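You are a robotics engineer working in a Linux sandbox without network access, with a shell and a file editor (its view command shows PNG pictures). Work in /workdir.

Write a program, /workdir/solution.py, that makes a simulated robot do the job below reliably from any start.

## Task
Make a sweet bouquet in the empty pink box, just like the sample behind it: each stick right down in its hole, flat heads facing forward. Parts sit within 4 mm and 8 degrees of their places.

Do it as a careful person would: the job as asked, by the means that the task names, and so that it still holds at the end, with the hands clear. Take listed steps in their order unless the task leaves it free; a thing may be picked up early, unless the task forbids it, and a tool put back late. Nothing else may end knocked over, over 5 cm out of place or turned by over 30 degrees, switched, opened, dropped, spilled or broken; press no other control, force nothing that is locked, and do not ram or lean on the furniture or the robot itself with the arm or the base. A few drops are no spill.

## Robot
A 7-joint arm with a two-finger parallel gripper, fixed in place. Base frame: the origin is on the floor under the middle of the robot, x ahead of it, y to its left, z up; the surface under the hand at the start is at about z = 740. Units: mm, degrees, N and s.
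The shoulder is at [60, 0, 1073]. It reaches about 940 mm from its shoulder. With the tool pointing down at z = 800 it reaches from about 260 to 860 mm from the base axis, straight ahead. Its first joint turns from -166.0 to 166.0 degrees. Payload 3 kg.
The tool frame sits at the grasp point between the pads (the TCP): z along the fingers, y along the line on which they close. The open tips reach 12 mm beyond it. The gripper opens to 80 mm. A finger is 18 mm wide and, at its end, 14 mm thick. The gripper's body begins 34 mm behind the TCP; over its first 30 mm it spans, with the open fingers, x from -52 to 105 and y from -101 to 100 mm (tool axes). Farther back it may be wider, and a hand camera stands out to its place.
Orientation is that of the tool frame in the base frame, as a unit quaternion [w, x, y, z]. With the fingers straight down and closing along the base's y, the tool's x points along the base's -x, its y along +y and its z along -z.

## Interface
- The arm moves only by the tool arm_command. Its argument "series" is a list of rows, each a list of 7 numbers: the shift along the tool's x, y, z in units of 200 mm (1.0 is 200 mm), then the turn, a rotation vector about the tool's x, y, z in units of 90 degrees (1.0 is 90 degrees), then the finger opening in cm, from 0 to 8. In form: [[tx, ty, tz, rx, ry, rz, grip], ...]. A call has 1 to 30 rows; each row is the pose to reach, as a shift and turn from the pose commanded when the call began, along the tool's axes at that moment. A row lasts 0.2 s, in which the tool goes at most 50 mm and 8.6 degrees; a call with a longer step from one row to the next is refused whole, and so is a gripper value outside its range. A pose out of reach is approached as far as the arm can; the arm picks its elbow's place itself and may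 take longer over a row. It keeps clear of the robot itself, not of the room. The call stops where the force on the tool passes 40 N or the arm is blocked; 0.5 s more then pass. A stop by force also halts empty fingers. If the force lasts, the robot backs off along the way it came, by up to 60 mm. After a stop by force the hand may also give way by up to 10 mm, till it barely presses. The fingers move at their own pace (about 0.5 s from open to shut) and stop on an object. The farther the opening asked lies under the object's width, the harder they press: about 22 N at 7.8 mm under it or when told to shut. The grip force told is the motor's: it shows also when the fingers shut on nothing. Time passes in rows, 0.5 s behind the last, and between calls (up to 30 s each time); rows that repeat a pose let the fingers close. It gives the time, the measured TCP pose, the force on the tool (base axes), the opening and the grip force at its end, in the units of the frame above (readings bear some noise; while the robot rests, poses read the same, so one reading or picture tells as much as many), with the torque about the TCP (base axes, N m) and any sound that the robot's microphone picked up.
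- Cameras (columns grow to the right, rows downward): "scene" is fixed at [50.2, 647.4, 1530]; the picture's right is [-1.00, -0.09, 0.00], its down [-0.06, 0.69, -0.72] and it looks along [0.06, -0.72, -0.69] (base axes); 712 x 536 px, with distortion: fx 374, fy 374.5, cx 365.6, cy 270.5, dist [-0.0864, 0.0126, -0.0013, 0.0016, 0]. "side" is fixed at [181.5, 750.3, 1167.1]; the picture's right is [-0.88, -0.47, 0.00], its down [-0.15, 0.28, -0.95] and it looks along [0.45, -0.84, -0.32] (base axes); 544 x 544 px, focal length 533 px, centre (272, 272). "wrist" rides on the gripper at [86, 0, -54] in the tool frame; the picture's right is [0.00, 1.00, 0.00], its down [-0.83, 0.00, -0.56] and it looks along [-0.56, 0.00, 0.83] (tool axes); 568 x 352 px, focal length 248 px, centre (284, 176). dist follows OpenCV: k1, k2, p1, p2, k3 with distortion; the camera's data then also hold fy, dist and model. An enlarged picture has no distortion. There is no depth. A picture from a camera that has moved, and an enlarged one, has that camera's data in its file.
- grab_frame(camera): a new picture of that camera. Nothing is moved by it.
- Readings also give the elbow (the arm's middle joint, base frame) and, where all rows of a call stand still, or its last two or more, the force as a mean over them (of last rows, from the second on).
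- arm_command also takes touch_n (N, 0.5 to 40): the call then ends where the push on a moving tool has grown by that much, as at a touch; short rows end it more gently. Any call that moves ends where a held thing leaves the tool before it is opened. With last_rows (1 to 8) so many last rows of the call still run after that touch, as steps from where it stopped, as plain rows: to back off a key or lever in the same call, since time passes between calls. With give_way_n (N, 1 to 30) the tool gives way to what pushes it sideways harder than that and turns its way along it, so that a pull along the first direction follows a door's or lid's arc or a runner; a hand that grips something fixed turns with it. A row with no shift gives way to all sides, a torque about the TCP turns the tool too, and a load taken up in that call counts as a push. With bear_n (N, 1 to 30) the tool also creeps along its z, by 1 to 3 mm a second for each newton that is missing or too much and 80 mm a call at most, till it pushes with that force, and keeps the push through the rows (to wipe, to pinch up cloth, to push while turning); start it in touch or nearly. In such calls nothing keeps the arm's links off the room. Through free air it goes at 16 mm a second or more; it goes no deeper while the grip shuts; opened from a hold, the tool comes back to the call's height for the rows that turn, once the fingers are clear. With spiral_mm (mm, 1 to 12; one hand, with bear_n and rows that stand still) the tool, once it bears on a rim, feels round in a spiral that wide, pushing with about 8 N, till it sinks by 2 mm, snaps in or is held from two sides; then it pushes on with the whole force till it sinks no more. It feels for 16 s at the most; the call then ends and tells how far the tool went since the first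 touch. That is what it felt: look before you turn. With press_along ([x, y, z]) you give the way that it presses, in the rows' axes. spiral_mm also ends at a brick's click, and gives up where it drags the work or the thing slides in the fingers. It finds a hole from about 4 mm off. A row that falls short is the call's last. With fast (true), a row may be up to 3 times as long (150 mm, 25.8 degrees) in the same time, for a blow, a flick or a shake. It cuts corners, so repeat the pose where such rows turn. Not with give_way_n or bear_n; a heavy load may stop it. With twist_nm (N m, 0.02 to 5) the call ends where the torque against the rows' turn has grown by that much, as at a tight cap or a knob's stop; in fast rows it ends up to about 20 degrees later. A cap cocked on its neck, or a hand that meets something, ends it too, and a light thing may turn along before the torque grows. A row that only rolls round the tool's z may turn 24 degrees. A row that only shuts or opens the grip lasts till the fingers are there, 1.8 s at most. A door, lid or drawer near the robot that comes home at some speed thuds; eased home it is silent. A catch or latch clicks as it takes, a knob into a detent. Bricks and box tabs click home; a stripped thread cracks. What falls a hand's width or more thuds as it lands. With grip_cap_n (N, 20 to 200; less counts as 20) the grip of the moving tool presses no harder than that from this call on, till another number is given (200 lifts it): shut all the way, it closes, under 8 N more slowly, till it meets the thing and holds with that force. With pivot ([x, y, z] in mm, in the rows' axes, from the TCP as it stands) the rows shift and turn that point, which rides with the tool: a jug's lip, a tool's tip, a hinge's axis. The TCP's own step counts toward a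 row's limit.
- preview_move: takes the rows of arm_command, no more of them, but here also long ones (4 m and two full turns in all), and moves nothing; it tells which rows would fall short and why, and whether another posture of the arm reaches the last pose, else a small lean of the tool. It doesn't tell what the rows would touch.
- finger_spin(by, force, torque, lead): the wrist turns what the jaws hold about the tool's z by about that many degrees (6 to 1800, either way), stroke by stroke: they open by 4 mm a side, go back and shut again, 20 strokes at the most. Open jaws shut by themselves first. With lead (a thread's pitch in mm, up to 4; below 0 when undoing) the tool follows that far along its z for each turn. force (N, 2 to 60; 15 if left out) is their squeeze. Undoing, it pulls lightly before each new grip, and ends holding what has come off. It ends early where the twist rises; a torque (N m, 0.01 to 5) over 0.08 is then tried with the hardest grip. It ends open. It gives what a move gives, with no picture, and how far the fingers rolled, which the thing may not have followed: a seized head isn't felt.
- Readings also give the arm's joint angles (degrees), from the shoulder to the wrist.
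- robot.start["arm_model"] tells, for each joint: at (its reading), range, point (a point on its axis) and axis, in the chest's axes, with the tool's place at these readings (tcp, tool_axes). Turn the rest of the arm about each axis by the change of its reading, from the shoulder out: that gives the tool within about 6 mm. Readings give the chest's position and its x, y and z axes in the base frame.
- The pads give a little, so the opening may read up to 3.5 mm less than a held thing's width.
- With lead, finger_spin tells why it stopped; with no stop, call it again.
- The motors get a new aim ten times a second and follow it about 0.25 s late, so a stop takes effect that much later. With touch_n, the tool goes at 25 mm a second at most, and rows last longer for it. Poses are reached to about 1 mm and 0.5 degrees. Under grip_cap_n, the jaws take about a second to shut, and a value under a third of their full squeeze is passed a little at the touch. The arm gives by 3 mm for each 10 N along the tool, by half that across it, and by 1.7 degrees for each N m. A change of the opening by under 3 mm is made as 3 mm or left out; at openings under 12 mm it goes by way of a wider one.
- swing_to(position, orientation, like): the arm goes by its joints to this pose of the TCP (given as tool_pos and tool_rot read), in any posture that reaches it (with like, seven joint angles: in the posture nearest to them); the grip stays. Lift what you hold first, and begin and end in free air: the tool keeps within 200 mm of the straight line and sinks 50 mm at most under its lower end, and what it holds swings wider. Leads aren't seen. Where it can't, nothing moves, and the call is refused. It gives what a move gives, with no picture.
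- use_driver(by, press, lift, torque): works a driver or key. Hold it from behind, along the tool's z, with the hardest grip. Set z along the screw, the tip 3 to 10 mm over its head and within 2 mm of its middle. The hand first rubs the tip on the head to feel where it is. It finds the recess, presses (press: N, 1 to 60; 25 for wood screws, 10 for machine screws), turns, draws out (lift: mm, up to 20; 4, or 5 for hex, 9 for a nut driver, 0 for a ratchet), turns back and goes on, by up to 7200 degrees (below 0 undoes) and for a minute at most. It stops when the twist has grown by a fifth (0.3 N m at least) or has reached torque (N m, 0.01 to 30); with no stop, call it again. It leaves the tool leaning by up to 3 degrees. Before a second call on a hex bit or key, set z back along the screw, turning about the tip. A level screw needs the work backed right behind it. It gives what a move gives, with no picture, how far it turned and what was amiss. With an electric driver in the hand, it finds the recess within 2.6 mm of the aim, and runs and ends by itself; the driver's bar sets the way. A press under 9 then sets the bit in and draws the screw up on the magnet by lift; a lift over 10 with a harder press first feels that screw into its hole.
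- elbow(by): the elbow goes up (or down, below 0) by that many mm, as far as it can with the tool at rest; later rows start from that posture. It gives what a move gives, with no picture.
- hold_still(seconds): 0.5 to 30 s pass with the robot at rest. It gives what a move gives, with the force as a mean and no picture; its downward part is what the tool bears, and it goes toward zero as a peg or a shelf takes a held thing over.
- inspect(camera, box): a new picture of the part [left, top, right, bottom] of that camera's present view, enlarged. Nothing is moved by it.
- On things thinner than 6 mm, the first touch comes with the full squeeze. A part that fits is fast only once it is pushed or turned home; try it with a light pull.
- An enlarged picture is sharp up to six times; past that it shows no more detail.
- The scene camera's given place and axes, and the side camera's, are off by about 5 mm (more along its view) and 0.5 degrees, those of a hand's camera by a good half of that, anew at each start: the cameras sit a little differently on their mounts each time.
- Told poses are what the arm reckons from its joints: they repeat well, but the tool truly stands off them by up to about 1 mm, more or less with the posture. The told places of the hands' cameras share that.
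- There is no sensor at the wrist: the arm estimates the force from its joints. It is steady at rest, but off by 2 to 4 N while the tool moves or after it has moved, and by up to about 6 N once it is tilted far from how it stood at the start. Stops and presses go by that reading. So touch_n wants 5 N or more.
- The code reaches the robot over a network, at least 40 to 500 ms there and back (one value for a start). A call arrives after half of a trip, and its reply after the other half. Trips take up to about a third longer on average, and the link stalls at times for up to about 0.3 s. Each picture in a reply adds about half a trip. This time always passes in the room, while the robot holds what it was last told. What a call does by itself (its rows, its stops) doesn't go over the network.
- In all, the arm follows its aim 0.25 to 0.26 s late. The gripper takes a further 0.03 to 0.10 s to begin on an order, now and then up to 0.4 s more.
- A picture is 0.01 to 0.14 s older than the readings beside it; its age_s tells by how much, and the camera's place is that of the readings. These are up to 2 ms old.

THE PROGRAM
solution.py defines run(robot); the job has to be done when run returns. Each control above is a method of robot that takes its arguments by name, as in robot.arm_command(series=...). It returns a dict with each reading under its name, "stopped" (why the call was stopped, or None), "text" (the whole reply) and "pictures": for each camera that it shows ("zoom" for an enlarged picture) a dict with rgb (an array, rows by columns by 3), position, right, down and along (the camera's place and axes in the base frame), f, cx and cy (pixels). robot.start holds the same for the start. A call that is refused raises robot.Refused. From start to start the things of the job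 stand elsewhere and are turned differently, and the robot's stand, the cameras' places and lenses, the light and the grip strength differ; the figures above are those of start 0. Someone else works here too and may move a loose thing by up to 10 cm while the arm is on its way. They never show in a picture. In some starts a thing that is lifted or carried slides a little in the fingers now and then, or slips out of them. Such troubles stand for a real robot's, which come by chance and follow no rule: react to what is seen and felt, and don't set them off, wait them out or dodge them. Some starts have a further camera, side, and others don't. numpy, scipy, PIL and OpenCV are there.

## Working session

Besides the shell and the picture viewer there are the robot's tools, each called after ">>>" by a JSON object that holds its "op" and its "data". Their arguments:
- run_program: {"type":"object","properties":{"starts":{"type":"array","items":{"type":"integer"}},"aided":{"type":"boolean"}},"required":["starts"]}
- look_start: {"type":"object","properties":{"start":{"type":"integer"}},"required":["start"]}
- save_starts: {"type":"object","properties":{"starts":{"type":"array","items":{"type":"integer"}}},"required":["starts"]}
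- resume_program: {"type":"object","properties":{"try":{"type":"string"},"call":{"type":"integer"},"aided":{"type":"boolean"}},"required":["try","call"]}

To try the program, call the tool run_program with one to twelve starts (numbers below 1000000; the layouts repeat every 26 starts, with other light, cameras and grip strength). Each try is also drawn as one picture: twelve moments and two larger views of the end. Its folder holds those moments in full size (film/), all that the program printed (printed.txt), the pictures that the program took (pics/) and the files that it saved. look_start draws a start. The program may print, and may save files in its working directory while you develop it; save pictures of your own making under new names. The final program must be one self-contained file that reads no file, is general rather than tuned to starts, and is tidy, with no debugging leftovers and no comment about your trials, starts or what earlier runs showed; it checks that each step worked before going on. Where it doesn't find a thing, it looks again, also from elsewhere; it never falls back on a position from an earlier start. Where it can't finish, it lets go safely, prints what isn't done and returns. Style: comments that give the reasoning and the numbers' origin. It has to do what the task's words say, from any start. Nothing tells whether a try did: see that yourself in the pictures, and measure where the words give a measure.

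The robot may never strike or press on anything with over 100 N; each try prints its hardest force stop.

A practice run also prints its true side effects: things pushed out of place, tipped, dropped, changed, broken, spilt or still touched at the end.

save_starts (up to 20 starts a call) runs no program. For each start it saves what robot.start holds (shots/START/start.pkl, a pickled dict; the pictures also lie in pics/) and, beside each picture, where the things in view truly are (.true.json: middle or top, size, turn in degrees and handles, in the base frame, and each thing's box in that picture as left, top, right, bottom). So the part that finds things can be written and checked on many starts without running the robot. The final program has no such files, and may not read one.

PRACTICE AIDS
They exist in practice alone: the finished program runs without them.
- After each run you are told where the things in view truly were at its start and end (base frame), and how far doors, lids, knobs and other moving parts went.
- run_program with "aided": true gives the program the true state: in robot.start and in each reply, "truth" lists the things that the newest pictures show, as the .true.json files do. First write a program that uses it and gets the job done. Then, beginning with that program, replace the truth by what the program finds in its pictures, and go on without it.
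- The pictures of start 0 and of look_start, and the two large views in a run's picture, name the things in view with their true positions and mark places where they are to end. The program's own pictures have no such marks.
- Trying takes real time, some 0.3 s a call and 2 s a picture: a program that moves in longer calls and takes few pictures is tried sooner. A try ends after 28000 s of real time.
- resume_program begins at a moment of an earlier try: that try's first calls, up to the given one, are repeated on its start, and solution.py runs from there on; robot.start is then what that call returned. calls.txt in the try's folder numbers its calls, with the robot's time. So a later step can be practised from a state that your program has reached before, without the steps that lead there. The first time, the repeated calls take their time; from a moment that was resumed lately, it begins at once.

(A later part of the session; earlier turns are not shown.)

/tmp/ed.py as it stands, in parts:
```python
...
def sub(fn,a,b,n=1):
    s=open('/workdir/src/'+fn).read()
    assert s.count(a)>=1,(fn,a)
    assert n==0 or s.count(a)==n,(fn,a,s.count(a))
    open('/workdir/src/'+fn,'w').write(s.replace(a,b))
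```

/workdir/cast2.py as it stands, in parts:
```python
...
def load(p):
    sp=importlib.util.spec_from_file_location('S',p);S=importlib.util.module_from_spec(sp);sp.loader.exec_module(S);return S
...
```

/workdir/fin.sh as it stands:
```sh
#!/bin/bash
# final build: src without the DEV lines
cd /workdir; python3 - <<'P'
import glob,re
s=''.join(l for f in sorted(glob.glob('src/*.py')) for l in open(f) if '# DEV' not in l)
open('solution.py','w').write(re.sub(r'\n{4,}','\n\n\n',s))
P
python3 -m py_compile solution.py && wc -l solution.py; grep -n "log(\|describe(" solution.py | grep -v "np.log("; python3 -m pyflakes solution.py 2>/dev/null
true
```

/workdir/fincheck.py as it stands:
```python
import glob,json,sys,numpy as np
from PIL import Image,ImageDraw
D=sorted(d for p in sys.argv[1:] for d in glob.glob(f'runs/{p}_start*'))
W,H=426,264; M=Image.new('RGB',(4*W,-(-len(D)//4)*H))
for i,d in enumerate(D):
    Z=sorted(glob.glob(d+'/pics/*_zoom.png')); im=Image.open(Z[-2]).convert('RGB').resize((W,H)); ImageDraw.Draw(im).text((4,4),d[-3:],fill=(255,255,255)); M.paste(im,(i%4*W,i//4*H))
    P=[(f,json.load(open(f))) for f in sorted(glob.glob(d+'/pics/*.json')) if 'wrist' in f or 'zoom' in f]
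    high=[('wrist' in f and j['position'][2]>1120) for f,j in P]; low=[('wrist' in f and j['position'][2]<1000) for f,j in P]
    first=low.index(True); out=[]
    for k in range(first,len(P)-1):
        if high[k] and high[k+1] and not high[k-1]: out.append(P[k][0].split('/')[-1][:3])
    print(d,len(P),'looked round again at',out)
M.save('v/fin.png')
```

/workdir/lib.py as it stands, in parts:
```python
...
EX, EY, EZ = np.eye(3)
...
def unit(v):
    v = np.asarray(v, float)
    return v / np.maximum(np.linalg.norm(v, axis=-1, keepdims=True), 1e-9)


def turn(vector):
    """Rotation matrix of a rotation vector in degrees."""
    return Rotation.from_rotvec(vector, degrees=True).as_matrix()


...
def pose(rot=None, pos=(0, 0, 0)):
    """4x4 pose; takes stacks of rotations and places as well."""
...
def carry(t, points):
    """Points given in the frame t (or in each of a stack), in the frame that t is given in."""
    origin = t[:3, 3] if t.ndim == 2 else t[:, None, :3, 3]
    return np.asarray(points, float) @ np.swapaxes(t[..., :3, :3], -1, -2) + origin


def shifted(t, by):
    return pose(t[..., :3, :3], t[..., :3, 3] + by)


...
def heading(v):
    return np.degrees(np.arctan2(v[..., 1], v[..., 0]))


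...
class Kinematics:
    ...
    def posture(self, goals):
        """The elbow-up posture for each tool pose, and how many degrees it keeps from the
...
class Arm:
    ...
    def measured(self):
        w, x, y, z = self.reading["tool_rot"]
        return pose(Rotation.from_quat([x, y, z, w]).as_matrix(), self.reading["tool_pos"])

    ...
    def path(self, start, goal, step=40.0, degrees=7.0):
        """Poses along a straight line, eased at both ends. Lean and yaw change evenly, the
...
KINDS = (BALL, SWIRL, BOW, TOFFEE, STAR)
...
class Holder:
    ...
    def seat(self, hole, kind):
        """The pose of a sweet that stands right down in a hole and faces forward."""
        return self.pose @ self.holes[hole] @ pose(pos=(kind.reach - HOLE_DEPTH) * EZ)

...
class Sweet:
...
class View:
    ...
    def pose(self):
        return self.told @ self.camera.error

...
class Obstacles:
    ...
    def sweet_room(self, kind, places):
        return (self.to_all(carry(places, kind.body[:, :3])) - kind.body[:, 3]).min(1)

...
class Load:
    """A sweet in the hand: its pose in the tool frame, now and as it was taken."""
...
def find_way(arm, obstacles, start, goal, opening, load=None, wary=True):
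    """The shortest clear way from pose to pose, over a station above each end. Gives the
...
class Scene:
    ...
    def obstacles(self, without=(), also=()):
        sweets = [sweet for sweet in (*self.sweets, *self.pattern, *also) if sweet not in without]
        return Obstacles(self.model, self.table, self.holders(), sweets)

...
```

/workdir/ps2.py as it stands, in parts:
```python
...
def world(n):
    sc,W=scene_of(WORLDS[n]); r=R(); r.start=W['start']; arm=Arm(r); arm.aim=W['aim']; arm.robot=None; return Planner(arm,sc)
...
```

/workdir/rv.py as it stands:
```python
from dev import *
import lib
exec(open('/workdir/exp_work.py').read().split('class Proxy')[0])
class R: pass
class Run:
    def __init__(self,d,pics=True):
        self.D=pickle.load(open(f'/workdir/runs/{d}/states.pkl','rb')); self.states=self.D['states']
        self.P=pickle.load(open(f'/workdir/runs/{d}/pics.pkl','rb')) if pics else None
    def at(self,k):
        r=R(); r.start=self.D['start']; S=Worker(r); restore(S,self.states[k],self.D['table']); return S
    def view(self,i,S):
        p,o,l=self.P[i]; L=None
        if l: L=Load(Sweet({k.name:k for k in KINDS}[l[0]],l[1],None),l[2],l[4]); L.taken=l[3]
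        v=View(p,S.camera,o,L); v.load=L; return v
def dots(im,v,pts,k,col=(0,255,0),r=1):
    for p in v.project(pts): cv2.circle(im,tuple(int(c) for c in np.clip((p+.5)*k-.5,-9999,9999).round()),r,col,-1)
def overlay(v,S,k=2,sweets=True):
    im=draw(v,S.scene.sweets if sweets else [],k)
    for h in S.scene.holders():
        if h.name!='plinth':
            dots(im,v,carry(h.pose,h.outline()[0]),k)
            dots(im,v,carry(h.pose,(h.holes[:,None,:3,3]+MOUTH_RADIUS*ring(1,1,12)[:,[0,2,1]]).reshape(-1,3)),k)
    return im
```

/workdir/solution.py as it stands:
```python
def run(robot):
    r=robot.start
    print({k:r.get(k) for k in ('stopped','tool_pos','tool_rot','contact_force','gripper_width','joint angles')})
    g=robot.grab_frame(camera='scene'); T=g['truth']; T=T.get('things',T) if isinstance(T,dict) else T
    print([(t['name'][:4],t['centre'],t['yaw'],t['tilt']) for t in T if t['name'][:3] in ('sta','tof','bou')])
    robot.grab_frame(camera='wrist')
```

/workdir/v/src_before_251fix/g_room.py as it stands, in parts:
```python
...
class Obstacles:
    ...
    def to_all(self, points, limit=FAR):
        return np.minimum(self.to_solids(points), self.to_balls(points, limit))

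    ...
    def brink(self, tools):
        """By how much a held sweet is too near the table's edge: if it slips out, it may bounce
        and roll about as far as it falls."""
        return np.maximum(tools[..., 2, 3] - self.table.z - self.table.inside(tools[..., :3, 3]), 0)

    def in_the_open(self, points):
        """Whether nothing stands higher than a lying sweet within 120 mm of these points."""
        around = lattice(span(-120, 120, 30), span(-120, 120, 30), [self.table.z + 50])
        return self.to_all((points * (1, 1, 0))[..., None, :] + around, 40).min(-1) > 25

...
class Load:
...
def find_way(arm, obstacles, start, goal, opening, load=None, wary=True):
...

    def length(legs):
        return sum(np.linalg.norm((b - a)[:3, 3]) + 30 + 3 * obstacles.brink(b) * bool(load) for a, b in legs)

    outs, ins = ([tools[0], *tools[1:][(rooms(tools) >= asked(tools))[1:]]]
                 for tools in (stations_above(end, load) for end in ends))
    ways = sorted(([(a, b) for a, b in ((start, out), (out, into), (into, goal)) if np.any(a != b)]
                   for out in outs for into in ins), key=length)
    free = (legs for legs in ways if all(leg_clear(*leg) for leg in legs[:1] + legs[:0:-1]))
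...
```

>>> {"op": "resume_program", "data": {"try": "083_start257", "call": 471, "aided": true}}

```text
start 257: the program ran to its end; ended at 1116 s after 2 calls; force stops 0; side effects: sb toffee17 is still touched; picture: runs/085_start257/film.png
truly, at the start (base frame, mm): bouquet box middle [529.0, 431.0, 762.0], turned -36.0 degrees; ball lollipop middle [275.0, 639.0, 785.0], turned -44.0 degrees; ball lollipop middle [381.0, 536.0, 785.0], turned -44.0 degrees; swirl lollipop middle [317.0, 682.0, 806.0], turned -44.0 degrees; bow pick middle [371.0, 631.0, 774.0], turned -44.0 degrees; swirl lollipop middle [424.0, 581.0, 806.0], turned -44.0 degrees; toffee pick middle [360.0, 725.0, 831.0], turned -44.0 degrees; star pick middle [414.0, 674.0, 828.0], turned -44.0 degrees; toffee pick middle [465.0, 623.0, 831.0], turned -44.0 degrees; ball lollipop middle [629.0, 267.0, 785.0], turned -43.0 degrees; ball lollipop middle [683.0, 216.0, 785.0], turned -43.0 degrees; ball lollipop middle [750.0, 91.0, 753.0], turned 85.0 degrees; swirl lollipop middle [628.0, 361.0, 746.0], turned -45.0 degrees; swirl lollipop middle [806.0, 206.0, 800.0], turned -51.0 degrees; star pick middle [714.0, 356.0, 828.0], turned -43.0 degrees; toffee pick middle [789.0, 434.0, 747.0], turned -109.0 degrees
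truly, at the end (base frame, mm): bouquet box middle [529.0, 431.0, 762.0], turned -36.0 degrees; ball lollipop middle [487.0, 442.0, 793.0], turned 54.0 degrees; ball lollipop middle [584.0, 372.0, 792.0], turned -179.0 degrees; swirl lollipop middle [558.0, 430.0, 815.0], turned 144.0 degrees; bow pick middle [370.0, 631.0, 774.0], turned -44.0 degrees; swirl lollipop middle [483.0, 484.0, 813.0], turned -36.0 degrees; toffee pick middle [517.0, 497.0, 839.0], turned -36.0 degrees; star pick middle [482.0, 523.0, 833.0], turned -36.0 degrees; toffee pick middle [557.0, 464.0, 840.0], turned -36.0 degrees; ball lollipop middle [520.0, 416.0, 794.0], turned 149.0 degrees; ball lollipop middle [456.0, 464.0, 792.0], turned -128.0 degrees; ball lollipop middle [552.0, 394.0, 793.0], turned -22.0 degrees; swirl lollipop middle [593.0, 404.0, 813.0], turned -35.0 degrees; swirl lollipop middle [519.0, 459.0, 815.0], turned 144.0 degrees; star pick middle [632.0, 415.0, 833.0], turned -36.0 degrees; toffee pick middle [673.0, 132.0, 885.0], turned -74.0 degrees
{'stopped': None, 'tool_pos': [667.8, 148.9, 948.0], 'tool_rot': [-0.002, 0.599, 0.801, 0.007], 'contact_force': [2.6, 0.9, -3.7], 'gripper_width': 14.0, 'joint angles': [34.4, 22.4, -22.4, 109.2, 11.8, 50.2, 79.5]}
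[('bouq', [529.0, 431.0, 762.0], -36.0, 0), ('toff', [517.0, 497.0, 839.0], -36.0, 11), ('star', [482.0, 523.0, 833.0], -36.0, 18), ('toff', [557.0, 464.0, 840.0], -36.0, 4), ('star', [632.0, 415.0, 833.0], -36.0, 18), ('toff', [673.0, 132.0, 885.0], -74.0, 12)]
```

```bash
cd /workdir && ./fin.sh >/dev/null; python3 - <<'E'
import glob,re,numpy as np
T=[]
for f in glob.glob('runs/0[3-7]*/log.txt'):
    kind=None;first=False
    for l in open(f):
        m=re.match(r'#\d+ .*plan \S+ \w+ (\w+) (\w+)->',l)
        if m: kind=m[1]; first=True; src=m[2][:5]
        m=re.search(r'load True turn \[(.*?)\] tip \[(.*?)\]',l)
        if m and first: T.append((kind,src,np.array(m[1].split(),float),np.array(m[2].split(),float))); first=False
for k in ('ball','swirl','toffee','star','bow'):
  for s in ('stand','loose'):
    d=np.array([np.linalg.norm(t[3]) for t in T if t[0]==k and t[1]==s])
    if len(d): print(k,s,len(d),np.percentile(d,[50,90,95,98,100]).round(1),(d>12).mean().round(3))
E
grep -n "find_way" src/*.py; cat ps2.py | head -70
```

```text
ball stand 343 [0.8 1.6 2.2 2.8 5.2] 0.0
ball loose 18 [1.3 3.  3.7 4.  4.2] 0.0
swirl stand 317 [ 0.9  2.   4.9  6.9 20. ] 0.006
swirl loose 48 [ 1.3  3.7  6.7  8.7 10.5] 0.0
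toffee stand 228 [1.1 2.1 2.7 2.9 5.7] 0.0
toffee loose 63 [1.3 2.8 3.5 4.  4.3] 0.0
star stand 199 [ 1.1  2.7  3.   4.8 23.4] 0.005
star loose 1 [1.5 1.5 1.5 1.5 1.5] 0.0
bow stand 59 [0.5 1.9 2.3 3.7 6. ] 0.0
src/g_room.py:124:def find_way(arm, obstacles, start, goal, opening, load=None, wary=True):
src/h_scene.py:267:            way = find_way(self.arm, obstacles, self.arm.aim, goal, self.arm.span(), self.arm.load, wary)
src/i_plan.py:479:        if find_way(arm, self.scene.obstacles([sweet]), start, goal, move.width, load) is None:
src/i_plan.py:482:        return arm.load or find_way(arm, self.scene.obstacles(), arm.aim, hover, move.width + 2 * GAP) is not None
src/i_plan.py:543:        return next((drag for drag in sorted(drags, key=lambda drag: drag.cost) if find_way(
src/i_plan.py:607:            if find_way(self.arm, self.scene.obstacles(), self.arm.aim, backed(sweet.pose @ hold, HOVER), width + 2 * GAP):
"""ps2.py q|v SRC...   SRC = run dir (state 0) | layout number | rSEED (random layout)"""
import sys; sys.path.insert(0,'/workdir')
from rv import *
def world(n):
    sc,W=scene_of(WORLDS[n]); r=R(); r.start=W['start']; arm=Arm(r); arm.aim=W['aim']; arm.robot=None; return Planner(arm,sc)
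def random_world(seed):
    rng=np.random.default_rng(seed); P=world(seed%26); sc=P.scene; front=sc.sample.pose[:3,1]
    for s in sc.sweets:
        if not s.holder:
            row={BALL:-1,SWIRL:0,BOW:0}.get(s.kind,1)
            c=[(abs((h.pose[:3,:3]@h.holes[k,:3,3])@h.pose[:3,1]*np.sign(h.pose[:3,1]@front)-61.7*row)+20*((k%3==1)!=(s.kind is BOW)),i,k) for i,h in enumerate(sc.stands) for k in sc.free_holes(h)]
            _,i,k=min(c); s.holder,s.hole=sc.stands[i],k; s.pose=s.holder.seat(k,s.kind)
    b0=sc.box.pose
    for _ in range(200):
        p=pose(turn(rng.uniform(0,360)*EZ),b0[:3,3]+(*rng.uniform(-30,30,2),0)); rim=carry(p,sc.box.outline()[0])-20*EZ
        if min(o.distance(rim).min() for o in sc.holders() if o is not sc.box)>8 and sc.table.distance(rim).min()>8: sc.box.pose=p; break
    right=max(sc.stands,key=lambda h:h.pose[:3,3]@sc.sample.pose[:3,0]); kit=[s for s in sc.sweets if s.colour!='purple']
    w=np.array([{BALL:1 if s.holder is right else .1,SWIRL:1 if s.holder is right else .5,TOFFEE:1 if s.holder is right else .6,STAR:.04,BOW:.1}[s.kind] for s in kit])
    loose=[kit[i] for i in rng.choice(len(kit),rng.integers(2,7),False,w/w.sum())]
    for s in loose: sc.sweets.remove(s)
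    for s in loose:
        ob=sc.obstacles(); B=s.kind.body
        def floor(pts):
            z=np.full(pts.shape[:-1],sc.table.z)
            for h in sc.holders():
                q=pts.copy(); q[...,2]=h.pose[2,3]-10; z=np.where(h.distance(q)<0,np.maximum(z,h.pose[2,3]),z)
            return z
        for it in range(4000):
            yaw=turn(rng.uniform(0,360)*EZ); xy=s.pose[:2,3]+rng.normal(0,75,2)
            ps=np.array([pose(yaw@turn(a*EY)@frame_of(EX,EZ)[:3,:3],(*xy,0)) for a in np.arange(-40,41,1.)]); pts=carry(ps,B[:,:3])
            z=(floor(pts)+B[:,3]-pts[...,2]).max(1); i=(z+.1*(ps[:,2,:3]@s.kind.tip)).argmin(); p=shifted(ps[i],(z[i]+.3)*EZ)
            up=z[i]>sc.table.z+25; sl=abs(i-40)
            if sl>28 or up and (s.kind is BALL or rng.random()<.6) or not up and sl>12 and rng.random()<.9: continue
            if (sc.box.distance(pts[i]*(1,1,0)+770*EZ)<2).any(): continue
            if ob.sweet_room(s.kind,shifted(p,1*EZ)[None])[0]>0 and np.linalg.norm(xy-(60,0))<875 and sc.table.inside(p[:3,3])>72 and sc.table.inside(carry(p,s.kind.tip))>4: break
        s.pose,s.holder,s.hole=p,None,None; sc.sweets.append(s)
    return P
def source(src):
    if src.isdigit(): return world(int(src))
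    if src[0]=='r': return random_world(int(src[1:]))
    P=Run(src.split(':')[0],False).at(int((src+':0').split(':')[1])).planner; P.arm.robot=None; return P
def apply(P,m,rng):
    sc,arm,s=P.scene,P.arm,m.sweet
    if isinstance(m,Drag):
        s.pose=m.place; P.note(m); arm.aim=shifted(m.tool,m.by+HOVER*EZ); return
    if s.holder and (s.holder,s.hole)==(m.spot.holder,m.spot.hole): P.rightings[s.hole]+=1; s.fault=0
    else:
        P.note(m)
        s.fault=1.1*(s.kind is not BALL and not on_faces(s.kind,m.hold))
    s.pose,s.holder,s.hole=m.spot.pose,m.spot.holder,m.spot.hole; arm.aim=backed(s.pose@m.hold,HOVER)
    if not s.holder:
        s.pose=frame_of(unit(s.pose[:3,2]*(1,1,0)+1e-6*EX),EZ*(1 if s.pose[2,1]>=0 else -1),(*s.pose[:2,3],sc.table.z+s.kind.half[1]+.3))
        if s.kind is BALL: t=carry(s.pose,s.kind.tip); s.pose=pose(turn(rng.normal(0,15)*EZ),t)@pose(pos=-t)@s.pose
def simstate2(src,k):
    P=pickle.load(open(f'/workdir/v/ps/{src}.pkl','rb')); tb=P[0]; Q=pickle.loads(P[1][k]); Q.scene.table=tb; return Q
def sim(src,verbose):
    P=source(src); sc,arm=P.scene,P.arm; T=time.time(); n=0; log=[]; rng=np.random.default_rng(1); keep=[]; worst=0
    while n<60 and time.time()-T<800:
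        t=time.time(); arm.reading={'joint angles':arm.model.posture(arm.aim[None])[0][0]}
        tb=sc.table; sc.table=None; keep.append(pickle.dumps(P)); sc.table=tb
        m=P.next_move()
        if not m: break
        log.append(f'{n:2d} '+describe(m)+f' {time.time()-t:.0f}s'); n+=1; apply(P,m,rng)
    pickle.dump((sc.table,keep),open(f'/workdir/v/ps/{src}.pkl','wb'))
    if sc.unfilled(): log.append(f'STUCK {sc.unfilled()} '+str([(str(s),s.holder and s.holder.name,s.pose[:3,3].round().tolist(),len(P.picks(s,sc.obstacles([s]))[0])) for s in sc.kit()]))
    print('==',src,n,'moves',round(time.time()-T),'s','drags',sum('DRAG' in l for l in log),'table',sum('->table' in l for l in log),'emptied',sum(P.emptied.values()),'unsquared',[s.hole for s in sc.sweets if s.fault>1 and sc.placed(s)],'STUCK'*bool(sc.unfilled()))
    for l in log: print('  ',l)
if __name__=='__main__':
    for s in sys.argv[1:]: sim(s,True); sys.stdout.flush()
```

```bash
cd /workdir && cat > w257.py <<'E'
from ps2 import *
def build():
    P=world(23); sc,arm=P.scene,P.arm
    sc.sweets=[s for s in sc.sweets if s.kind is BOW or s.colour=='purple']+[Sweet(p.kind,p.colour,sc.box.seat(p.hole,p.kind),sc.box,p.hole) for p in sc.pattern if p.hole not in (0,13)]
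    arm.reading={'tool_pos': [667.8, 148.9, 948.0], 'tool_rot': [-0.002, 0.599, 0.801, 0.007],'gripper_width':14}; t471=arm.measured()
    start=shifted(t471,70*unit(t471[:3,3]*(1,1,0))); arm.aim=start; arm.reading['joint angles']=arm.model.posture(start[None])[0][0]
    z=unit(np.array([-12,9,-99.])); x=unit(np.array([-80,58,15.])); y=unit(np.cross(z,x)); goal=pose(np.array([np.cross(y,z),y,z]).T,(608.8,470.7,955.6))
    s=Sweet(TOFFEE,'orange',None); L=Load(s,pose(turn(180*EX),(0,0,8)),14)
    return P,start,goal,L
if __name__=='__main__':
    P,start,goal,L=build(); sc,arm=P.scene,P.arm; ob=sc.obstacles(); print(sc.box.pose[:3,3],heading(sc.box.pose[:3,0]))
    for wary in (False,True):
        t=time.time(); way=find_way(arm,ob,start,goal,14,L,wary); print(wary,way and [w[:3,3] for w in way],time.time()-t)
        for a,b in zip([start]+way,way):
            T=arm.path(a,b,step=10); print([round(ob.sweet_room(TOFFEE,T@pose(turn(sw*EY))@L.grip).min(),1) for sw in (-15,0,15)],carry(a@pose(turn(15*EY))@L.grip,TOFFEE.tip*.42),len(arm.path(a,b)))
E
python3 w257.py
```

```text
[528.7 429.4 784.9] -35.74701256900353
False [array([667.8, 148.9, 948. ]), array([ 608.8,  470.7, 1080. ]), array([608.8, 470.7, 955.6])] 0.4871337413787842
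[np.float64(22.8), np.float64(22.6), np.float64(22.8)] [731.5 181.8 883.1] 4
[np.float64(7.2), np.float64(13.5), np.float64(2.0)] [663.1 166.3 883. ] 11
[np.float64(22.8), np.float64(22.8), np.float64(22.8)] [ 587.   486.7 1018.2] 6
True [array([667.8, 148.9, 948. ]), array([ 608.8,  470.7, 1080. ]), array([608.8, 470.7, 955.6])] 0.49581241607666016
[np.float64(22.8), np.float64(22.6), np.float64(22.8)] [731.5 181.8 883.1] 4
[np.float64(7.2), np.float64(13.5), np.float64(2.0)] [663.1 166.3 883. ] 11
[np.float64(22.8), np.float64(22.8), np.float64(22.8)] [ 587.   486.7 1018.2] 6
```

```bash
cd /workdir && sed -n 470,484p src/i_plan.py && cat > carries.py <<'E'
"""collects (run, state, start, goal, load) of real carries from dev logs"""
from rv import *
out=[]
for d in sorted(glob.glob('runs/0[567][1678]_start*')):
    d=d[5:]
    try: r=Run(d)
    except Exception as e: continue
    C=r.D['calls']
    for k in range(len(r.states)-1):
        a,b=r.states[k],r.states[k+1]
        if a['load'] or b['pics']-a['pics']<3 or a['calls']>len(C): continue
        p,o,l=r.P[a['pics']+1]
        if not l: continue
        G=[i for i in range(a['calls'],b['calls']) if C[i][0]=='grab_frame']
        sh=[i for i in range(G[0],G[1]) if 'series' in C[i][1] and len(C[i][1]['series'])==1 and C[i][1]['series'][0][6]==0]
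        if sh: out.append((d,k,C[sh[0]+1][2],C[G[1]-1][2],l))
    print(d,len(out),flush=True)
pickle.dump(out,open('v/carries.pkl','wb'))
E
time python3 carries.py | tail -3
```

```text
        return [Spot(place, cost=(place[2, 3] - self.scene.table.z) / 5 + DETOUR * abs(place[2, 2]) + extra)
                for place in self.open_table(sweet.kind, rots @ hold[:3, :3].T, obstacles)]

    def passable(self, move):
        """Whether the arm has a way to the sweet, and with it to its spot."""
        arm, sweet, held = self.arm, move.sweet, squared(move.sweet.kind, move.hold)
        start = arm.aim if arm.load else shifted(sweet.pose @ move.hold, move.out)
        goal = shifted(move.spot.pose @ held, move.spot.out)
        load = Load(sweet, inverse(held), move.width)
        if find_way(arm, self.scene.obstacles([sweet]), start, goal, move.width, load) is None:
            return False
        hover = backed(sweet.pose @ move.hold, HOVER)
        return arm.load or find_way(arm, self.scene.obstacles(), arm.aim, hover, move.width + 2 * GAP) is not None

    def first_passable(self, moves):
078_start5089 572
078_start5116 594
078_start5138 612
real	0m12.648s
user	0m2.838s
sys	0m2.369s
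```

```bash
cd /workdir && cp -r src v/src_083 && python3 - <<'E'
from ed import sub
sub('g_room.py','''    def length(legs):
        return sum(np.linalg.norm((b - a)[:3, 3]) + 30 + 3 * obstacles.brink(b) * bool(load) for a, b in legs)
''','''    def length(legs):
        plain = sum(np.linalg.norm((b - a)[:3, 3]) + 30 for a, b in legs)
        if not load or not legs:
            return plain
        legs = np.array(legs)
        return plain + 3 * obstacles.brink(legs[:, 1]).sum() + WW * obstacles.grazing(load, legs).sum()
''')
sub('g_room.py','''    def in_the_open(self, points):''','''    def grazing(self, load, legs):
        """For legs from pose to pose, the room that a held stick's tip lacks times the length over
        which it lacks it. The stick may swing 15 degrees in the pads, a quarter of its length."""
        kind = load.sweet.kind
        first, last = (carry(legs[:, end] @ load.grip, kind.tip) for end in (0, 1))
        berth = 12 + kind.reach / 4
        lack = berth - self.to_all(np.linspace(first, last, 30), berth)
        return lack.mean(0) * np.linalg.norm(last - first, axis=-1)

    def in_the_open(self, points):''')
E
cat > carries2.py <<'E'
from rv import *
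C=pickle.load(open('v/carries.pkl','rb')); K={k.name:k for k in KINDS}; RES={}; last=None; T0=time.time()
C=[c for c in C if c[4][0] in ('toffee','star','swirl')][int(sys.argv[1])::2]
for d,k,r0,r1,l in C:
    if time.time()-T0>330: break
    if d!=last: r=Run(d,False); last=d
    S=r.at(k); sc,arm=S.scene,S.arm
    arm.reading=r1; goal=arm.measured(); arm.reading=r0; start=arm.aim=arm.measured()
    s=min(sc.sweets,key=lambda s:np.linalg.norm((s.pose-start@l[3])[:2,3])); sc.sweets.remove(s); L=Load(s,l[3],l[4]); ob=sc.obstacles(); row={}
    for W in (0,.25,.6):
        lib.WW=W; t=time.time(); way=find_way(arm,ob,start,goal,l[4],L,False); t=time.time()-t
        if not way: break
        T=np.concatenate([arm.path(a,b,step=5) for a,b in zip([start]+way,way)]); ds=np.r_[0,np.linalg.norm(np.diff(T[:,:3,3],axis=0),axis=1)]
        far=(np.linalg.norm((T-start)[:,:3,3],axis=1)>30)&(np.linalg.norm((T-goal)[:,:3,3],axis=1)>30)
        room=min(ob.sweet_room(s.kind,T[far]@pose(turn(sw*EY))@L.grip).min() for sw in (-20,-10,10,20)) if far.any() else 22
        row[W]=(room,T[:,2,3].max(),(ob.brink(T)*ds).sum()/ds.sum(),ds.sum(),t)
    else:
        for W in row: RES.setdefault(W,[]).append(row[W])
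for W,A in RES.items():
    A=np.array(A); print(W,len(A),'room<0 %.3f <5 %.3f <10 %.3f'%tuple((A[:,0]<x).mean() for x in (0,5,10)),'zmax %.0f brink %.1f len %.0f time %.2f'%tuple(A[:,1:].mean(0)))
E
python3 -c "import dev"; export DEV_NOBUILD=1 OMP_NUM_THREADS=1; (python3 carries2.py 0 > v/c0.txt 2>&1 &) ; python3 carries2.py 1; sleep 5; cat v/c0.txt
```

```text
0 195 room<0 0.190 <5 0.313 <10 0.426 zmax 977 brink 1.9 len 379 time 0.41
0.25 195 room<0 0.041 <5 0.087 <10 0.144 zmax 1024 brink 8.3 len 447 time 0.22
0.6 195 room<0 0.021 <5 0.067 <10 0.113 zmax 1036 brink 11.4 len 470 time 0.22
0 197 room<0 0.228 <5 0.335 <10 0.467 zmax 975 brink 1.7 len 393 time 0.39
0.25 197 room<0 0.061 <5 0.147 <10 0.203 zmax 1022 brink 6.5 len 471 time 0.22
0.6 197 room<0 0.046 <5 0.122 <10 0.198 zmax 1036 brink 10.2 len 491 time 0.23
```

```bash
cd /workdir && sed -i "s/for W in (0,.25,.6)/for W in (0,.1,.2)/; s/C=\[c for c in C if c\[4\]\[0\] in ('toffee','star','swirl')\]\[int(sys.argv\[1\])::2\]/C=[c for c in C if c[4][0] in sys.argv[1:]][::2]/" carries2.py; export DEV_NOBUILD=1 OMP_NUM_THREADS=1; (python3 carries2.py ball bow > v/c0.txt 2>&1; python3 carries2.py swirl >> v/c0.txt &) & python3 carries2.py toffee star; sleep 50; cat v/c0.txt; sed -i 's/^    for wary in (False,True):/    for wary,lib.WW in ((False,.1),(False,.2)):/' w257.py; python3 w257.py
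```

```text
0 106 room<0 0.283 <5 0.396 <10 0.528 zmax 997 brink 2.6 len 396 time 0.46
0.1 106 room<0 0.075 <5 0.142 <10 0.226 zmax 1043 brink 8.5 len 460 time 0.25
0.2 106 room<0 0.085 <5 0.170 <10 0.226 zmax 1057 brink 10.9 len 482 time 0.24
0 109 room<0 0.046 <5 0.083 <10 0.174 zmax 922 brink 1.5 len 367 time 0.31
0.1 109 room<0 0.009 <5 0.046 <10 0.101 zmax 924 brink 1.5 len 375 time 0.26
0.2 109 room<0 0.000 <5 0.009 <10 0.055 zmax 922 brink 1.7 len 376 time 0.25
[528.7 429.4 784.9] -35.74701256900353
False [array([ 608.8,  470.7, 1150. ]), array([608.8, 470.7, 955.6])] 0.3103303909301758
[np.float64(22.8), np.float64(22.8), np.float64(22.8)] [731.5 181.8 883.1] 12
[np.float64(22.8), np.float64(22.8), np.float64(22.8)] [ 587.   486.7 1088.2] 7
False [array([ 608.8,  470.7, 1150. ]), array([608.8, 470.7, 955.6])] 0.2848820686340332
[np.float64(22.8), np.float64(22.8), np.float64(22.8)] [731.5 181.8 883.1] 12
[np.float64(22.8), np.float64(22.8), np.float64(22.8)] [ 587.   486.7 1088.2] 7
```

```bash
cd /workdir && python3 - <<'E'
from ed import sub
sub('g_room.py','''    def length(legs):
        plain = sum(np.linalg.norm((b - a)[:3, 3]) + 30 for a, b in legs)
        if not load or not legs:
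            return plain
        legs = np.array(legs)
        return plain + 3 * obstacles.brink(legs[:, 1]).sum() + WW * obstacles.grazing(load, legs).sum()
''','''    def length(legs):
        """A way counts as longer where a held sweet could do harm by slipping."""
        plain = sum(np.linalg.norm((b - a)[:3, 3]) + 30 for a, b in legs)
        if not load or not legs:
            return plain
        legs = np.array(legs)
        return plain + (3 * obstacles.brink(legs[:, 1]) + obstacles.grazing(load, legs) / 10).sum()
''')
E
pkill -f carries2; python3 w257.py | head -3; ./fin.sh; grep -n "WW" solution.py; cp solution.py v/final_086.py; cp -r src v/src_086; diff v/final_083.py solution.py
```

```text
[528.7 429.4 784.9] -35.74701256900353
False [array([ 608.8,  470.7, 1150. ]), array([608.8, 470.7, 955.6])] 0.2892913818359375
[np.float64(22.8), np.float64(22.8), np.float64(22.8)] [731.5 181.8 883.1] 12
2874 solution.py
493:# Colours are told by two log ratios, a = log(red / green) and b = log(green / blue), taken
1251a1252,1260
>     def grazing(self, load, legs):
>         """For legs from pose to pose, the room that a held stick's tip lacks times the length over
>         which it lacks it. The stick may swing 15 degrees in the pads, a quarter of its length."""
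>         kind = load.sweet.kind
>         first, last = (carry(legs[:, end] @ load.grip, kind.tip) for end in (0, 1))
>         berth = 12 + kind.reach / 4
>         lack = berth - self.to_all(np.linspace(first, last, 30), berth)
>         return lack.mean(0) * np.linalg.norm(last - first, axis=-1)
> 
1341c1350,1355
<         return sum(np.linalg.norm((b - a)[:3, 3]) + 30 + 3 * obstacles.brink(b) * bool(load) for a, b in legs)
---
>         """A way counts as longer where a held sweet could do harm by slipping."""
>         plain = sum(np.linalg.norm((b - a)[:3, 3]) + 30 for a, b in legs)
>         if not load or not legs:
>             return plain
>         legs = np.array(legs)
>         return plain + (3 * obstacles.brink(legs[:, 1]) + obstacles.grazing(load, legs) / 10).sum()
```

>>> {"op": "run_program", "data": {"starts": [258,259,260,261,262,263]}}

```text
start 258: the program ran to its end; ended at 1580 s after 656 calls; force stops 0; side effects: none; picture: runs/086_start258/film.png
truly, at the start (base frame, mm): bouquet box middle [482.0, 453.0, 762.0], turned -166.0 degrees; ball lollipop middle [193.0, 638.0, 785.0], turned -48.0 degrees; ball lollipop middle [293.0, 529.0, 785.0], turned -48.0 degrees; swirl lollipop middle [238.0, 678.0, 806.0], turned -47.0 degrees; bow pick middle [253.0, 775.0, 748.0], turned 55.0 degrees; swirl lollipop middle [339.0, 571.0, 806.0], turned -48.0 degrees; toffee pick middle [297.0, 806.0, 745.0], turned 88.0 degrees; star pick middle [334.0, 665.0, 828.0], turned -47.0 degrees; toffee pick middle [382.0, 611.0, 831.0], turned -48.0 degrees; ball lollipop middle [550.0, 265.0, 785.0], turned -41.0 degrees; ball lollipop middle [612.0, 147.0, 753.0], turned -81.0 degrees; ball lollipop middle [732.0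, 126.0, 753.0], turned -91.0 degrees; swirl lollipop middle [590.0, 311.0, 806.0], turned -41.0 degrees; swirl lollipop middle [749.0, 456.0, 746.0], turned -137.0 degrees; star pick middle [632.0, 357.0, 828.0], turned -41.0 degrees; toffee pick middle [752.0, 197.0, 763.0], turned -68.0 degrees
truly, at the end (base frame, mm): bouquet box middle [482.0, 453.0, 762.0], turned -166.0 degrees; ball lollipop middle [518.0, 478.0, 793.0], turned -77.0 degrees; ball lollipop middle [555.0, 488.0, 792.0], turned -175.0 degrees; swirl lollipop middle [509.0, 444.0, 815.0], turned -167.0 degrees; bow pick middle [470.0, 500.0, 783.0], turned 14.0 degrees; swirl lollipop middle [420.0, 422.0, 813.0], turned -166.0 degrees; toffee pick middle [490.0, 407.0, 840.0], turned -167.0 degrees; star pick middle [583.0, 430.0, 833.0], turned -167.0 degrees; toffee pick middle [541.0, 419.0, 839.0], turned -166.0 degrees; ball lollipop middle [478.0, 468.0, 794.0], turned 103.0 degrees; ball lollipop middle [402.0, 451.0, 792.0], turned -59.0 degrees; ball lollipop middle [439.0, 460.0, 793.0], turned -63.0 degrees; swirl lollipop middle [552.0, 454.0, 813.0], turned 13.0 degrees; swirl lollipop middle [462.0, 433.0, 815.0], turned -167.0 degrees; star pick middle [403.0, 386.0, 833.0], turned 13.0 degrees; toffee pick middle [446.0, 396.0, 839.0], turned 14.0 degrees
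The bouquet is made: 15 sweets stand as in the sample.

start 259: the program ran to its end; ended at 1263 s after 518 calls; force stops 0; side effects: none; picture: runs/086_start259/film.png
truly, at the start (base frame, mm): bouquet box middle [481.0, 434.0, 762.0], turned 163.0 degrees; ball lollipop middle [197.0, 646.0, 785.0], turned -41.0 degrees; ball lollipop middle [310.0, 550.0, 785.0], turned -41.0 degrees; swirl lollipop middle [238.0, 692.0, 806.0], turned -41.0 degrees; bow pick middle [294.0, 645.0, 774.0], turned -41.0 degrees; swirl lollipop middle [351.0, 597.0, 806.0], turned -41.0 degrees; toffee pick middle [279.0, 738.0, 831.0], turned -41.0 degrees; star pick middle [335.0, 689.0, 828.0], turned -41.0 degrees; toffee pick middle [390.0, 642.0, 831.0], turned -41.0 degrees; ball lollipop middle [566.0, 272.0, 785.0], turned -45.0 degrees; ball lollipop middle [712.0, 125.0, 753.0], turned -69.0 degrees; ball lollipop middle [554.0, 140.0, 753.0], turned -76.0 degrees; swirl lollipop middle [611.0, 317.0, 806.0], turned -45.0 degrees; swirl lollipop middle [715.0, 212.0, 806.0], turned -45.0 degrees; star pick middle [654.0, 358.0, 828.0], turned -45.0 degrees; toffee pick middle [822.0, 400.0, 747.0], turned -135.0 degrees
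truly, at the end (base frame, mm): bouquet box middle [481.0, 434.0, 762.0], turned 163.0 degrees; ball lollipop middle [525.0, 439.0, 793.0], turned -108.0 degrees; ball lollipop middle [561.0, 427.0, 792.0], turned -21.0 degrees; swirl lollipop middle [453.0, 425.0, 815.0], turned -17.0 degrees; bow pick middle [494.0, 480.0, 783.0], turned -17.0 degrees; swirl lollipop middle [542.0, 399.0, 813.0], turned -16.0 degrees; toffee pick middle [465.0, 391.0, 840.0], turned -17.0 degrees; star pick middle [556.0, 363.0, 833.0], turned -16.0 degrees; toffee pick middle [515.0, 375.0, 839.0], turned -16.0 degrees; ball lollipop middle [485.0, 449.0, 794.0], turned -13.0 degrees; ball lollipop middle [410.0, 473.0, 792.0], turned -126.0 degrees; ball lollipop middle [447.0, 461.0, 793.0], turned 180.0 degrees; swirl lollipop middle [412.0, 439.0, 813.0], turned -16.0 degrees; swirl lollipop middle [500.0, 412.0, 815.0], turned -16.0 degrees; star pick middle [379.0, 415.0, 833.0], turned -16.0 degrees; toffee pick middle [421.0, 403.0, 839.0], turned 164.0 degrees
The bouquet is made: 15 sweets stand as in the sample.

start 260: the program ran to its end; ended at 872 s after 410 calls; force stops 0; side effects: none; picture: runs/086_start260/film.png
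truly, at the start (base frame, mm): bouquet box middle [535.0, -47.0, 762.0], turned -53.0 degrees; ball lollipop middle [520.0, 284.0, 785.0], turned -87.0 degrees; ball lollipop middle [528.0, 136.0, 785.0], turned -87.0 degrees; swirl lollipop middle [581.0, 286.0, 806.0], turned -87.0 degrees; bow pick middle [586.0, 214.0, 774.0], turned -87.0 degrees; swirl lollipop middle [590.0, 140.0, 806.0], turned -87.0 degrees; toffee pick middle [642.0, 289.0, 831.0], turned -87.0 degrees; star pick middle [646.0, 215.0, 828.0], turned -87.0 degrees; toffee pick middle [649.0, 143.0, 831.0], turned -87.0 degrees; ball lollipop middle [530.0, -269.0, 785.0], turned -95.0 degrees; ball lollipop middle [524.0, -342.0, 785.0], turned -95.0 degrees; ball lollipop middle [517.0, -416.0, 785.0], turned -95.0 degrees; swirl lollipop middle [644.0, -189.0, 746.0], turned 62.0 degrees; swirl lollipop middle [694.0, -168.0, 746.0], turned -169.0 degrees; star pick middle [652.0, -280.0, 828.0], turned -95.0 degrees; toffee pick middle [639.0, -426.0, 831.0], turned -95.0 degrees
truly, at the end (base frame, mm): bouquet box middle [535.0, -48.0, 762.0], turned -53.0 degrees; ball lollipop middle [547.0, -89.0, 793.0], turned 37.0 degrees; ball lollipop middle [571.0, -120.0, 792.0], turned -50.0 degrees; swirl lollipop middle [562.0, -57.0, 815.0], turned -52.0 degrees; bow pick middle [498.0, -77.0, 783.0], turned 128.0 degrees; swirl lollipop middle [506.0, 16.0, 813.0], turned -53.0 degrees; toffee pick middle [603.0, -57.0, 839.0], turned -53.0 degrees; star pick middle [629.0, -92.0, 833.0], turned -52.0 degrees; toffee pick middle [574.0, -21.0, 840.0], turned -53.0 degrees; ball lollipop middle [523.0, -58.0, 794.0], turned -54.0 degrees; ball lollipop middle [474.0, 5.0, 792.0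], turned -62.0 degrees; ball lollipop middle [499.0, -25.0, 793.0], turned -49.0 degrees; swirl lollipop middle [590.0, -91.0, 813.0], turned -53.0 degrees; swirl lollipop middle [533.0, -19.0, 815.0], turned -52.0 degrees; star pick middle [516.0, 54.0, 833.0], turned -52.0 degrees; toffee pick middle [542.0, 20.0, 839.0], turned -53.0 degrees
The bouquet is made: 15 sweets stand as in the sample.

start 261: the program ran to its end; ended at 1240 s after 552 calls; force stops 0; side effects: none; picture: runs/086_start261/film.png
truly, at the start (base frame, mm): bouquet box middle [563.0, 59.0, 762.0], turned -139.0 degrees; ball lollipop middle [521.0, 411.0, 785.0], turned -87.0 degrees; ball lollipop middle [529.0, 262.0, 785.0], turned -87.0 degrees; swirl lollipop middle [582.0, 413.0, 806.0], turned -87.0 degrees; bow pick middle [587.0, 340.0, 774.0], turned -87.0 degrees; swirl lollipop middle [589.0, 189.0, 746.0], turned -74.0 degrees; toffee pick middle [644.0, 415.0, 831.0], turned -87.0 degrees; star pick middle [647.0, 341.0, 828.0], turned -87.0 degrees; toffee pick middle [655.0, 267.0, 831.0], turned -87.0 degrees; ball lollipop middle [542.0, -108.0, 785.0], turned -90.0 degrees; ball lollipop middle [500.0, -184.0, 753.0], turned 2.0 degrees; ball lollipop middle [402.0, -288.0, 753.0], turned -16.0 degrees; swirl lollipop middle [606.0, -108.0, 806.0], turned -90.0 degrees; swirl lollipop middle [606.0, -256.0, 806.0], turned -90.0 degrees; star pick middle [665.0, -110.0, 828.0], turned -90.0 degrees; toffee pick middle [665.0, -256.0, 831.0], turned -90.0 degrees
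truly, at the end (base frame, mm): bouquet box middle [562.0, 60.0, 762.0], turned -139.0 degrees; ball lollipop middle [582.0, 98.0, 793.0], turned -104.0 degrees; ball lollipop middle [612.0, 123.0, 792.0], turned -102.0 degrees; swirl lollipop middle [591.0, 63.0, 815.0], turned -139.0 degrees; bow pick middle [530.0, 95.0, 783.0], turned 41.0 degrees; swirl lollipop middle [522.0, 3.0, 813.0], turned -139.0 degrees; toffee pick middle [591.0, 21.0, 840.0], turned -139.0 degrees; star pick middle [663.0, 85.0, 833.0], turned -138.0 degrees; toffee pick middle [630.0, 56.0, 839.0], turned -139.0 degrees; ball lollipop middle [552.0, 72.0, 794.0], turned -122.0 degrees; ball lollipop middle [493.0, 20.0, 792.0], turned 149.0 degrees; ball lollipop middle [522.0, 45.0, 793.0], turned 149.0 degrees; swirl lollipop middle [624.0, 92.0, 813.0], turned -139.0 degrees; swirl lollipop middle [555.0, 31.0, 815.0], turned -139.0 degrees; star pick middle [524.0, -37.0, 833.0], turned -139.0 degrees; toffee pick middle [556.0, -8.0, 839.0], turned 41.0 degrees
The bouquet is made: 15 sweets stand as in the sample.

start 262: the program ran to its end; ended at 1300 s after 580 calls; force stops 0; side effects: none; picture: runs/086_start262/film.png
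truly, at the start (base frame, mm): bouquet box middle [646.0, 58.0, 762.0], turned 79.0 degrees; ball lollipop middle [523.0, 403.0, 785.0], turned -84.0 degrees; ball lollipop middle [541.0, 256.0, 785.0], turned -84.0 degrees; swirl lollipop middle [667.0, 488.0, 746.0], turned 72.0 degrees; bow pick middle [593.0, 337.0, 774.0], turned -83.0 degrees; swirl lollipop middle [602.0, 263.0, 806.0], turned -84.0 degrees; toffee pick middle [551.0, 322.0, 810.0], turned 117.0 degrees; star pick middle [654.0, 342.0, 828.0], turned -84.0 degrees; toffee pick middle [690.0, 245.0, 747.0], turned 121.0 degrees; ball lollipop middle [542.0, -108.0, 785.0], turned -90.0 degrees; ball lollipop middle [542.0, -182.0, 785.0], turned -90.0 degrees; ball lollipop middle [417.0, -237.0, 749.0], turned -10.0 degrees; swirl lollipop middle [606.0, -108.0, 806.0], turned -90.0 degrees; swirl lollipop middle [606.0, -256.0, 806.0], turned -90.0 degrees; star pick middle [665.0, -109.0, 828.0], turned -90.0 degrees; toffee pick middle [709.0, -354.0, 747.0], turned 127.0 degrees
truly, at the end (base frame, mm): bouquet box middle [646.0, 58.0, 762.0], turned 79.0 degrees; ball lollipop middle [655.0, 16.0, 793.0], turned 86.0 degrees; ball lollipop middle [647.0, -22.0, 792.0], turned -150.0 degrees; swirl lollipop middle [634.0, 85.0, 815.0], turned 80.0 degrees; bow pick middle [693.0, 50.0, 783.0], turned -101.0 degrees; swirl lollipop middle [619.0, -6.0, 813.0], turned -101.0 degrees; toffee pick middle [600.0, 70.0, 840.0], turned 80.0 degrees; star pick middle [583.0, -24.0, 833.0], turned 80.0 degrees; toffee pick middle [591.0, 19.0, 839.0], turned 80.0 degrees; ball lollipop middle [663.0, 56.0, 794.0], turned -128.0 degrees; ball lollipop middle [676.0, 133.0, 792.0], turned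 -108.0 degrees; ball lollipop middle [669.0, 95.0, 793.0], turned 89.0 degrees; swirl lollipop middle [643.0, 128.0, 813.0], turned -100.0 degrees; swirl lollipop middle [626.0, 37.0, 815.0], turned -100.0 degrees; star pick middle [617.0, 158.0, 833.0], turned -100.0 degrees; toffee pick middle [608.0, 115.0, 839.0], turned 80.0 degrees
The bouquet is made: 15 sweets stand as in the sample.

start 263: the program ran to its end; ended at 1406 s after 633 calls; force stops 0; side effects: none; picture: runs/086_start263/film.png
truly, at the start (base frame, mm): bouquet box middle [478.0, 373.0, 762.0], turned -135.0 degrees; ball lollipop middle [202.0, 672.0, 785.0], turned -52.0 degrees; ball lollipop middle [291.0, 554.0, 785.0], turned -52.0 degrees; swirl lollipop middle [250.0, 708.0, 806.0], turned -52.0 degrees; bow pick middle [296.0, 650.0, 774.0], turned -52.0 degrees; swirl lollipop middle [342.0, 592.0, 806.0], turned -52.0 degrees; toffee pick middle [299.0, 745.0, 831.0], turned -52.0 degrees; star pick middle [345.0, 686.0, 828.0], turned -52.0 degrees; toffee pick middle [388.0, 628.0, 831.0], turned -52.0 degrees; ball lollipop middle [552.0, 269.0, 785.0], turned -42.0 degrees; ball lollipop middle [608.0, 219.0, 785.0], turned -42.0 degrees; ball lollipop middle [535.0, 90.0, 753.0], turned 32.0 degrees; swirl lollipop middle [786.0, 389.0, 746.0], turned -176.0 degrees; swirl lollipop middle [776.0, 224.0, 782.0], turned -130.0 degrees; star pick middle [635.0, 359.0, 828.0], turned -42.0 degrees; toffee pick middle [813.0, 274.0, 747.0], turned -4.0 degrees
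truly, at the end (base frame, mm): bouquet box middle [479.0, 374.0, 762.0], turned -135.0 degrees; ball lollipop middle [496.0, 413.0, 793.0], turned 47.0 degrees; ball lollipop middle [412.0, 329.0, 792.0], turned 135.0 degrees; swirl lollipop middle [506.0, 381.0, 815.0], turned 45.0 degrees; bow pick middle [444.0, 407.0, 783.0], turned -134.0 degrees; swirl lollipop middle [443.0, 313.0, 813.0], turned 45.0 degrees; toffee pick middle [510.0, 337.0, 840.0], turned 45.0 degrees; star pick middle [577.0, 406.0, 833.0], turned 46.0 degrees; toffee pick middle [546.0, 375.0, 839.0], turned 46.0 degrees; ball lollipop middle [466.0, 386.0, 794.0], turned 24.0 degrees; ball lollipop middle [523.0, 441.0, 792.0], turned 52.0 degrees; ball lollipop middle [439.0, 356.0, 793.0], turned -32.0 degrees; swirl lollipop middle [538.0, 411.0, 813.0], turned 46.0 degrees; swirl lollipop middle [473.0, 345.0, 815.0], turned -135.0 degrees; star pick middle [446.0, 276.0, 833.0], turned 45.0 degrees; toffee pick middle [478.0, 306.0, 839.0], turned -135.0 degrees
The bouquet is made: 15 sweets stand as in the sample.
```

```bash
cd /workdir && cat >> v/ends.txt <<'E'
258|482 453 -166|b 518 478 793|b 555 488 792|s 509 444 815 -167|w 470 500 783 14|s 420 422 813 -166|t 490 407 840 -167|r 583 430 833 -167|t 541 419 839 -166|b 478 468 794|b 402 451 792|b 439 460 793|s 552 454 813 13|s 462 433 815 -167|r 403 386 833 13|t 446 396 839 14
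259|481 434 163|b 525 439 793|b 561 427 792|s 453 425 815 -17|w 494 480 783 -17|s 542 399 813 -16|t 465 391 840 -17|r 556 363 833 -16|t 515 375 839 -16|b 485 449 794|b 410 473 792|b 447 461 793|s 412 439 813 -16|s 500 412 815 -16|r 379 415 833 -16|t 421 403 839 164
260|535 -48 -53|b 547 -89 793|b 571 -120 792|s 562 -57 815 -52|w 498 -77 783 128|s 506 16 813 -53|t 603 -57 839 -53|r 629 -92 833 -52|t 574 -21 840 -53|b 523 -58 794|b 474 5 792|b 499 -25 793|s 590 -91 813 -53|s 533 -19 815 -52|r 516 54 833 -52|t 542 20 839 -53
261|562 60 -139|b 582 98 793|b 612 123 792|s 591 63 815 -139|w 530 95 783 41|s 522 3 813 -139|t 591 21 840 -139|r 663 85 833 -138|t 630 56 839 -139|b 552 72 794|b 493 20 792|b 522 45 793|s 624 92 813 -139|s 555 31 815 -139|r 524 -37 833 -139|t 556 -8 839 41
262|646 58 79|b 655 16 793|b 647 -22 792|s 634 85 815 80|w 693 50 783 -101|s 619 -6 813 -101|t 600 70 840 80|r 583 -24 833 80|t 591 19 839 80|b 663 56 794|b 676 133 792|b 669 95 793|s 643 128 813 -100|s 626 37 815 -100|r 617 158 833 -100|t 608 115 839 80
263|479 374 -135|b 496 413 793|b 412 329 792|s 506 381 815 45|w 444 407 783 -134|s 443 313 813 45|t 510 337 840 45|r 577 406 833 46|t 546 375 839 46|b 466 386 794|b 523 441 792|b 439 356 793|s 538 411 813 46|s 473 345 815 -135|r 446 276 833 45|t 478 306 839 -135
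E
python3 chk.py 258 259 260 261 262 263; python3 fincheck.py 086
```

```text
258 15 parts; worst 3.4 (hole 12) refined 3.3 (hole 12) h12 [3.3 0.  0. ], next 2.8; z -1.8..0.5; turn 1 OK
259 15 parts; worst 3.5 (hole 11) refined 3.3 (hole 12) h12 [ 3.2 -0.9  0. ], next 3.0; z -1.8..0.5; turn 1 OK
260 15 parts; worst 3.8 (hole 11) refined 3.2 (hole 11) h12 [ 2.6 -0.1  0. ], next 2.7; z -1.8..0.5; turn 1 OK
261 15 parts; worst 4.0 (hole 12) refined 3.9 (hole 12) h12 [3.8 0.7 0. ], next 3.0; z -1.8..0.5; turn 1 OK
262 15 parts; worst 3.0 (hole 12) refined 3.1 (hole 12) h12 [3.1 0.4 0. ], next 2.6; z -1.8..0.5; turn 1 OK
263 15 parts; worst 4.4 (hole 12) refined 4.1 (hole 12) h12 [4.  1.1 0. ], next 2.9; z -1.8..0.5; turn 1 CHECK
runs/086_start258 164 looked round again at []
runs/086_start259 133 looked round again at []
runs/086_start260 108 looked round again at []
runs/086_start261 141 looked round again at ['175', '493']
runs/086_start262 145 looked round again at []
runs/086_start263 156 looked round again at ['169', '198', '358']
```

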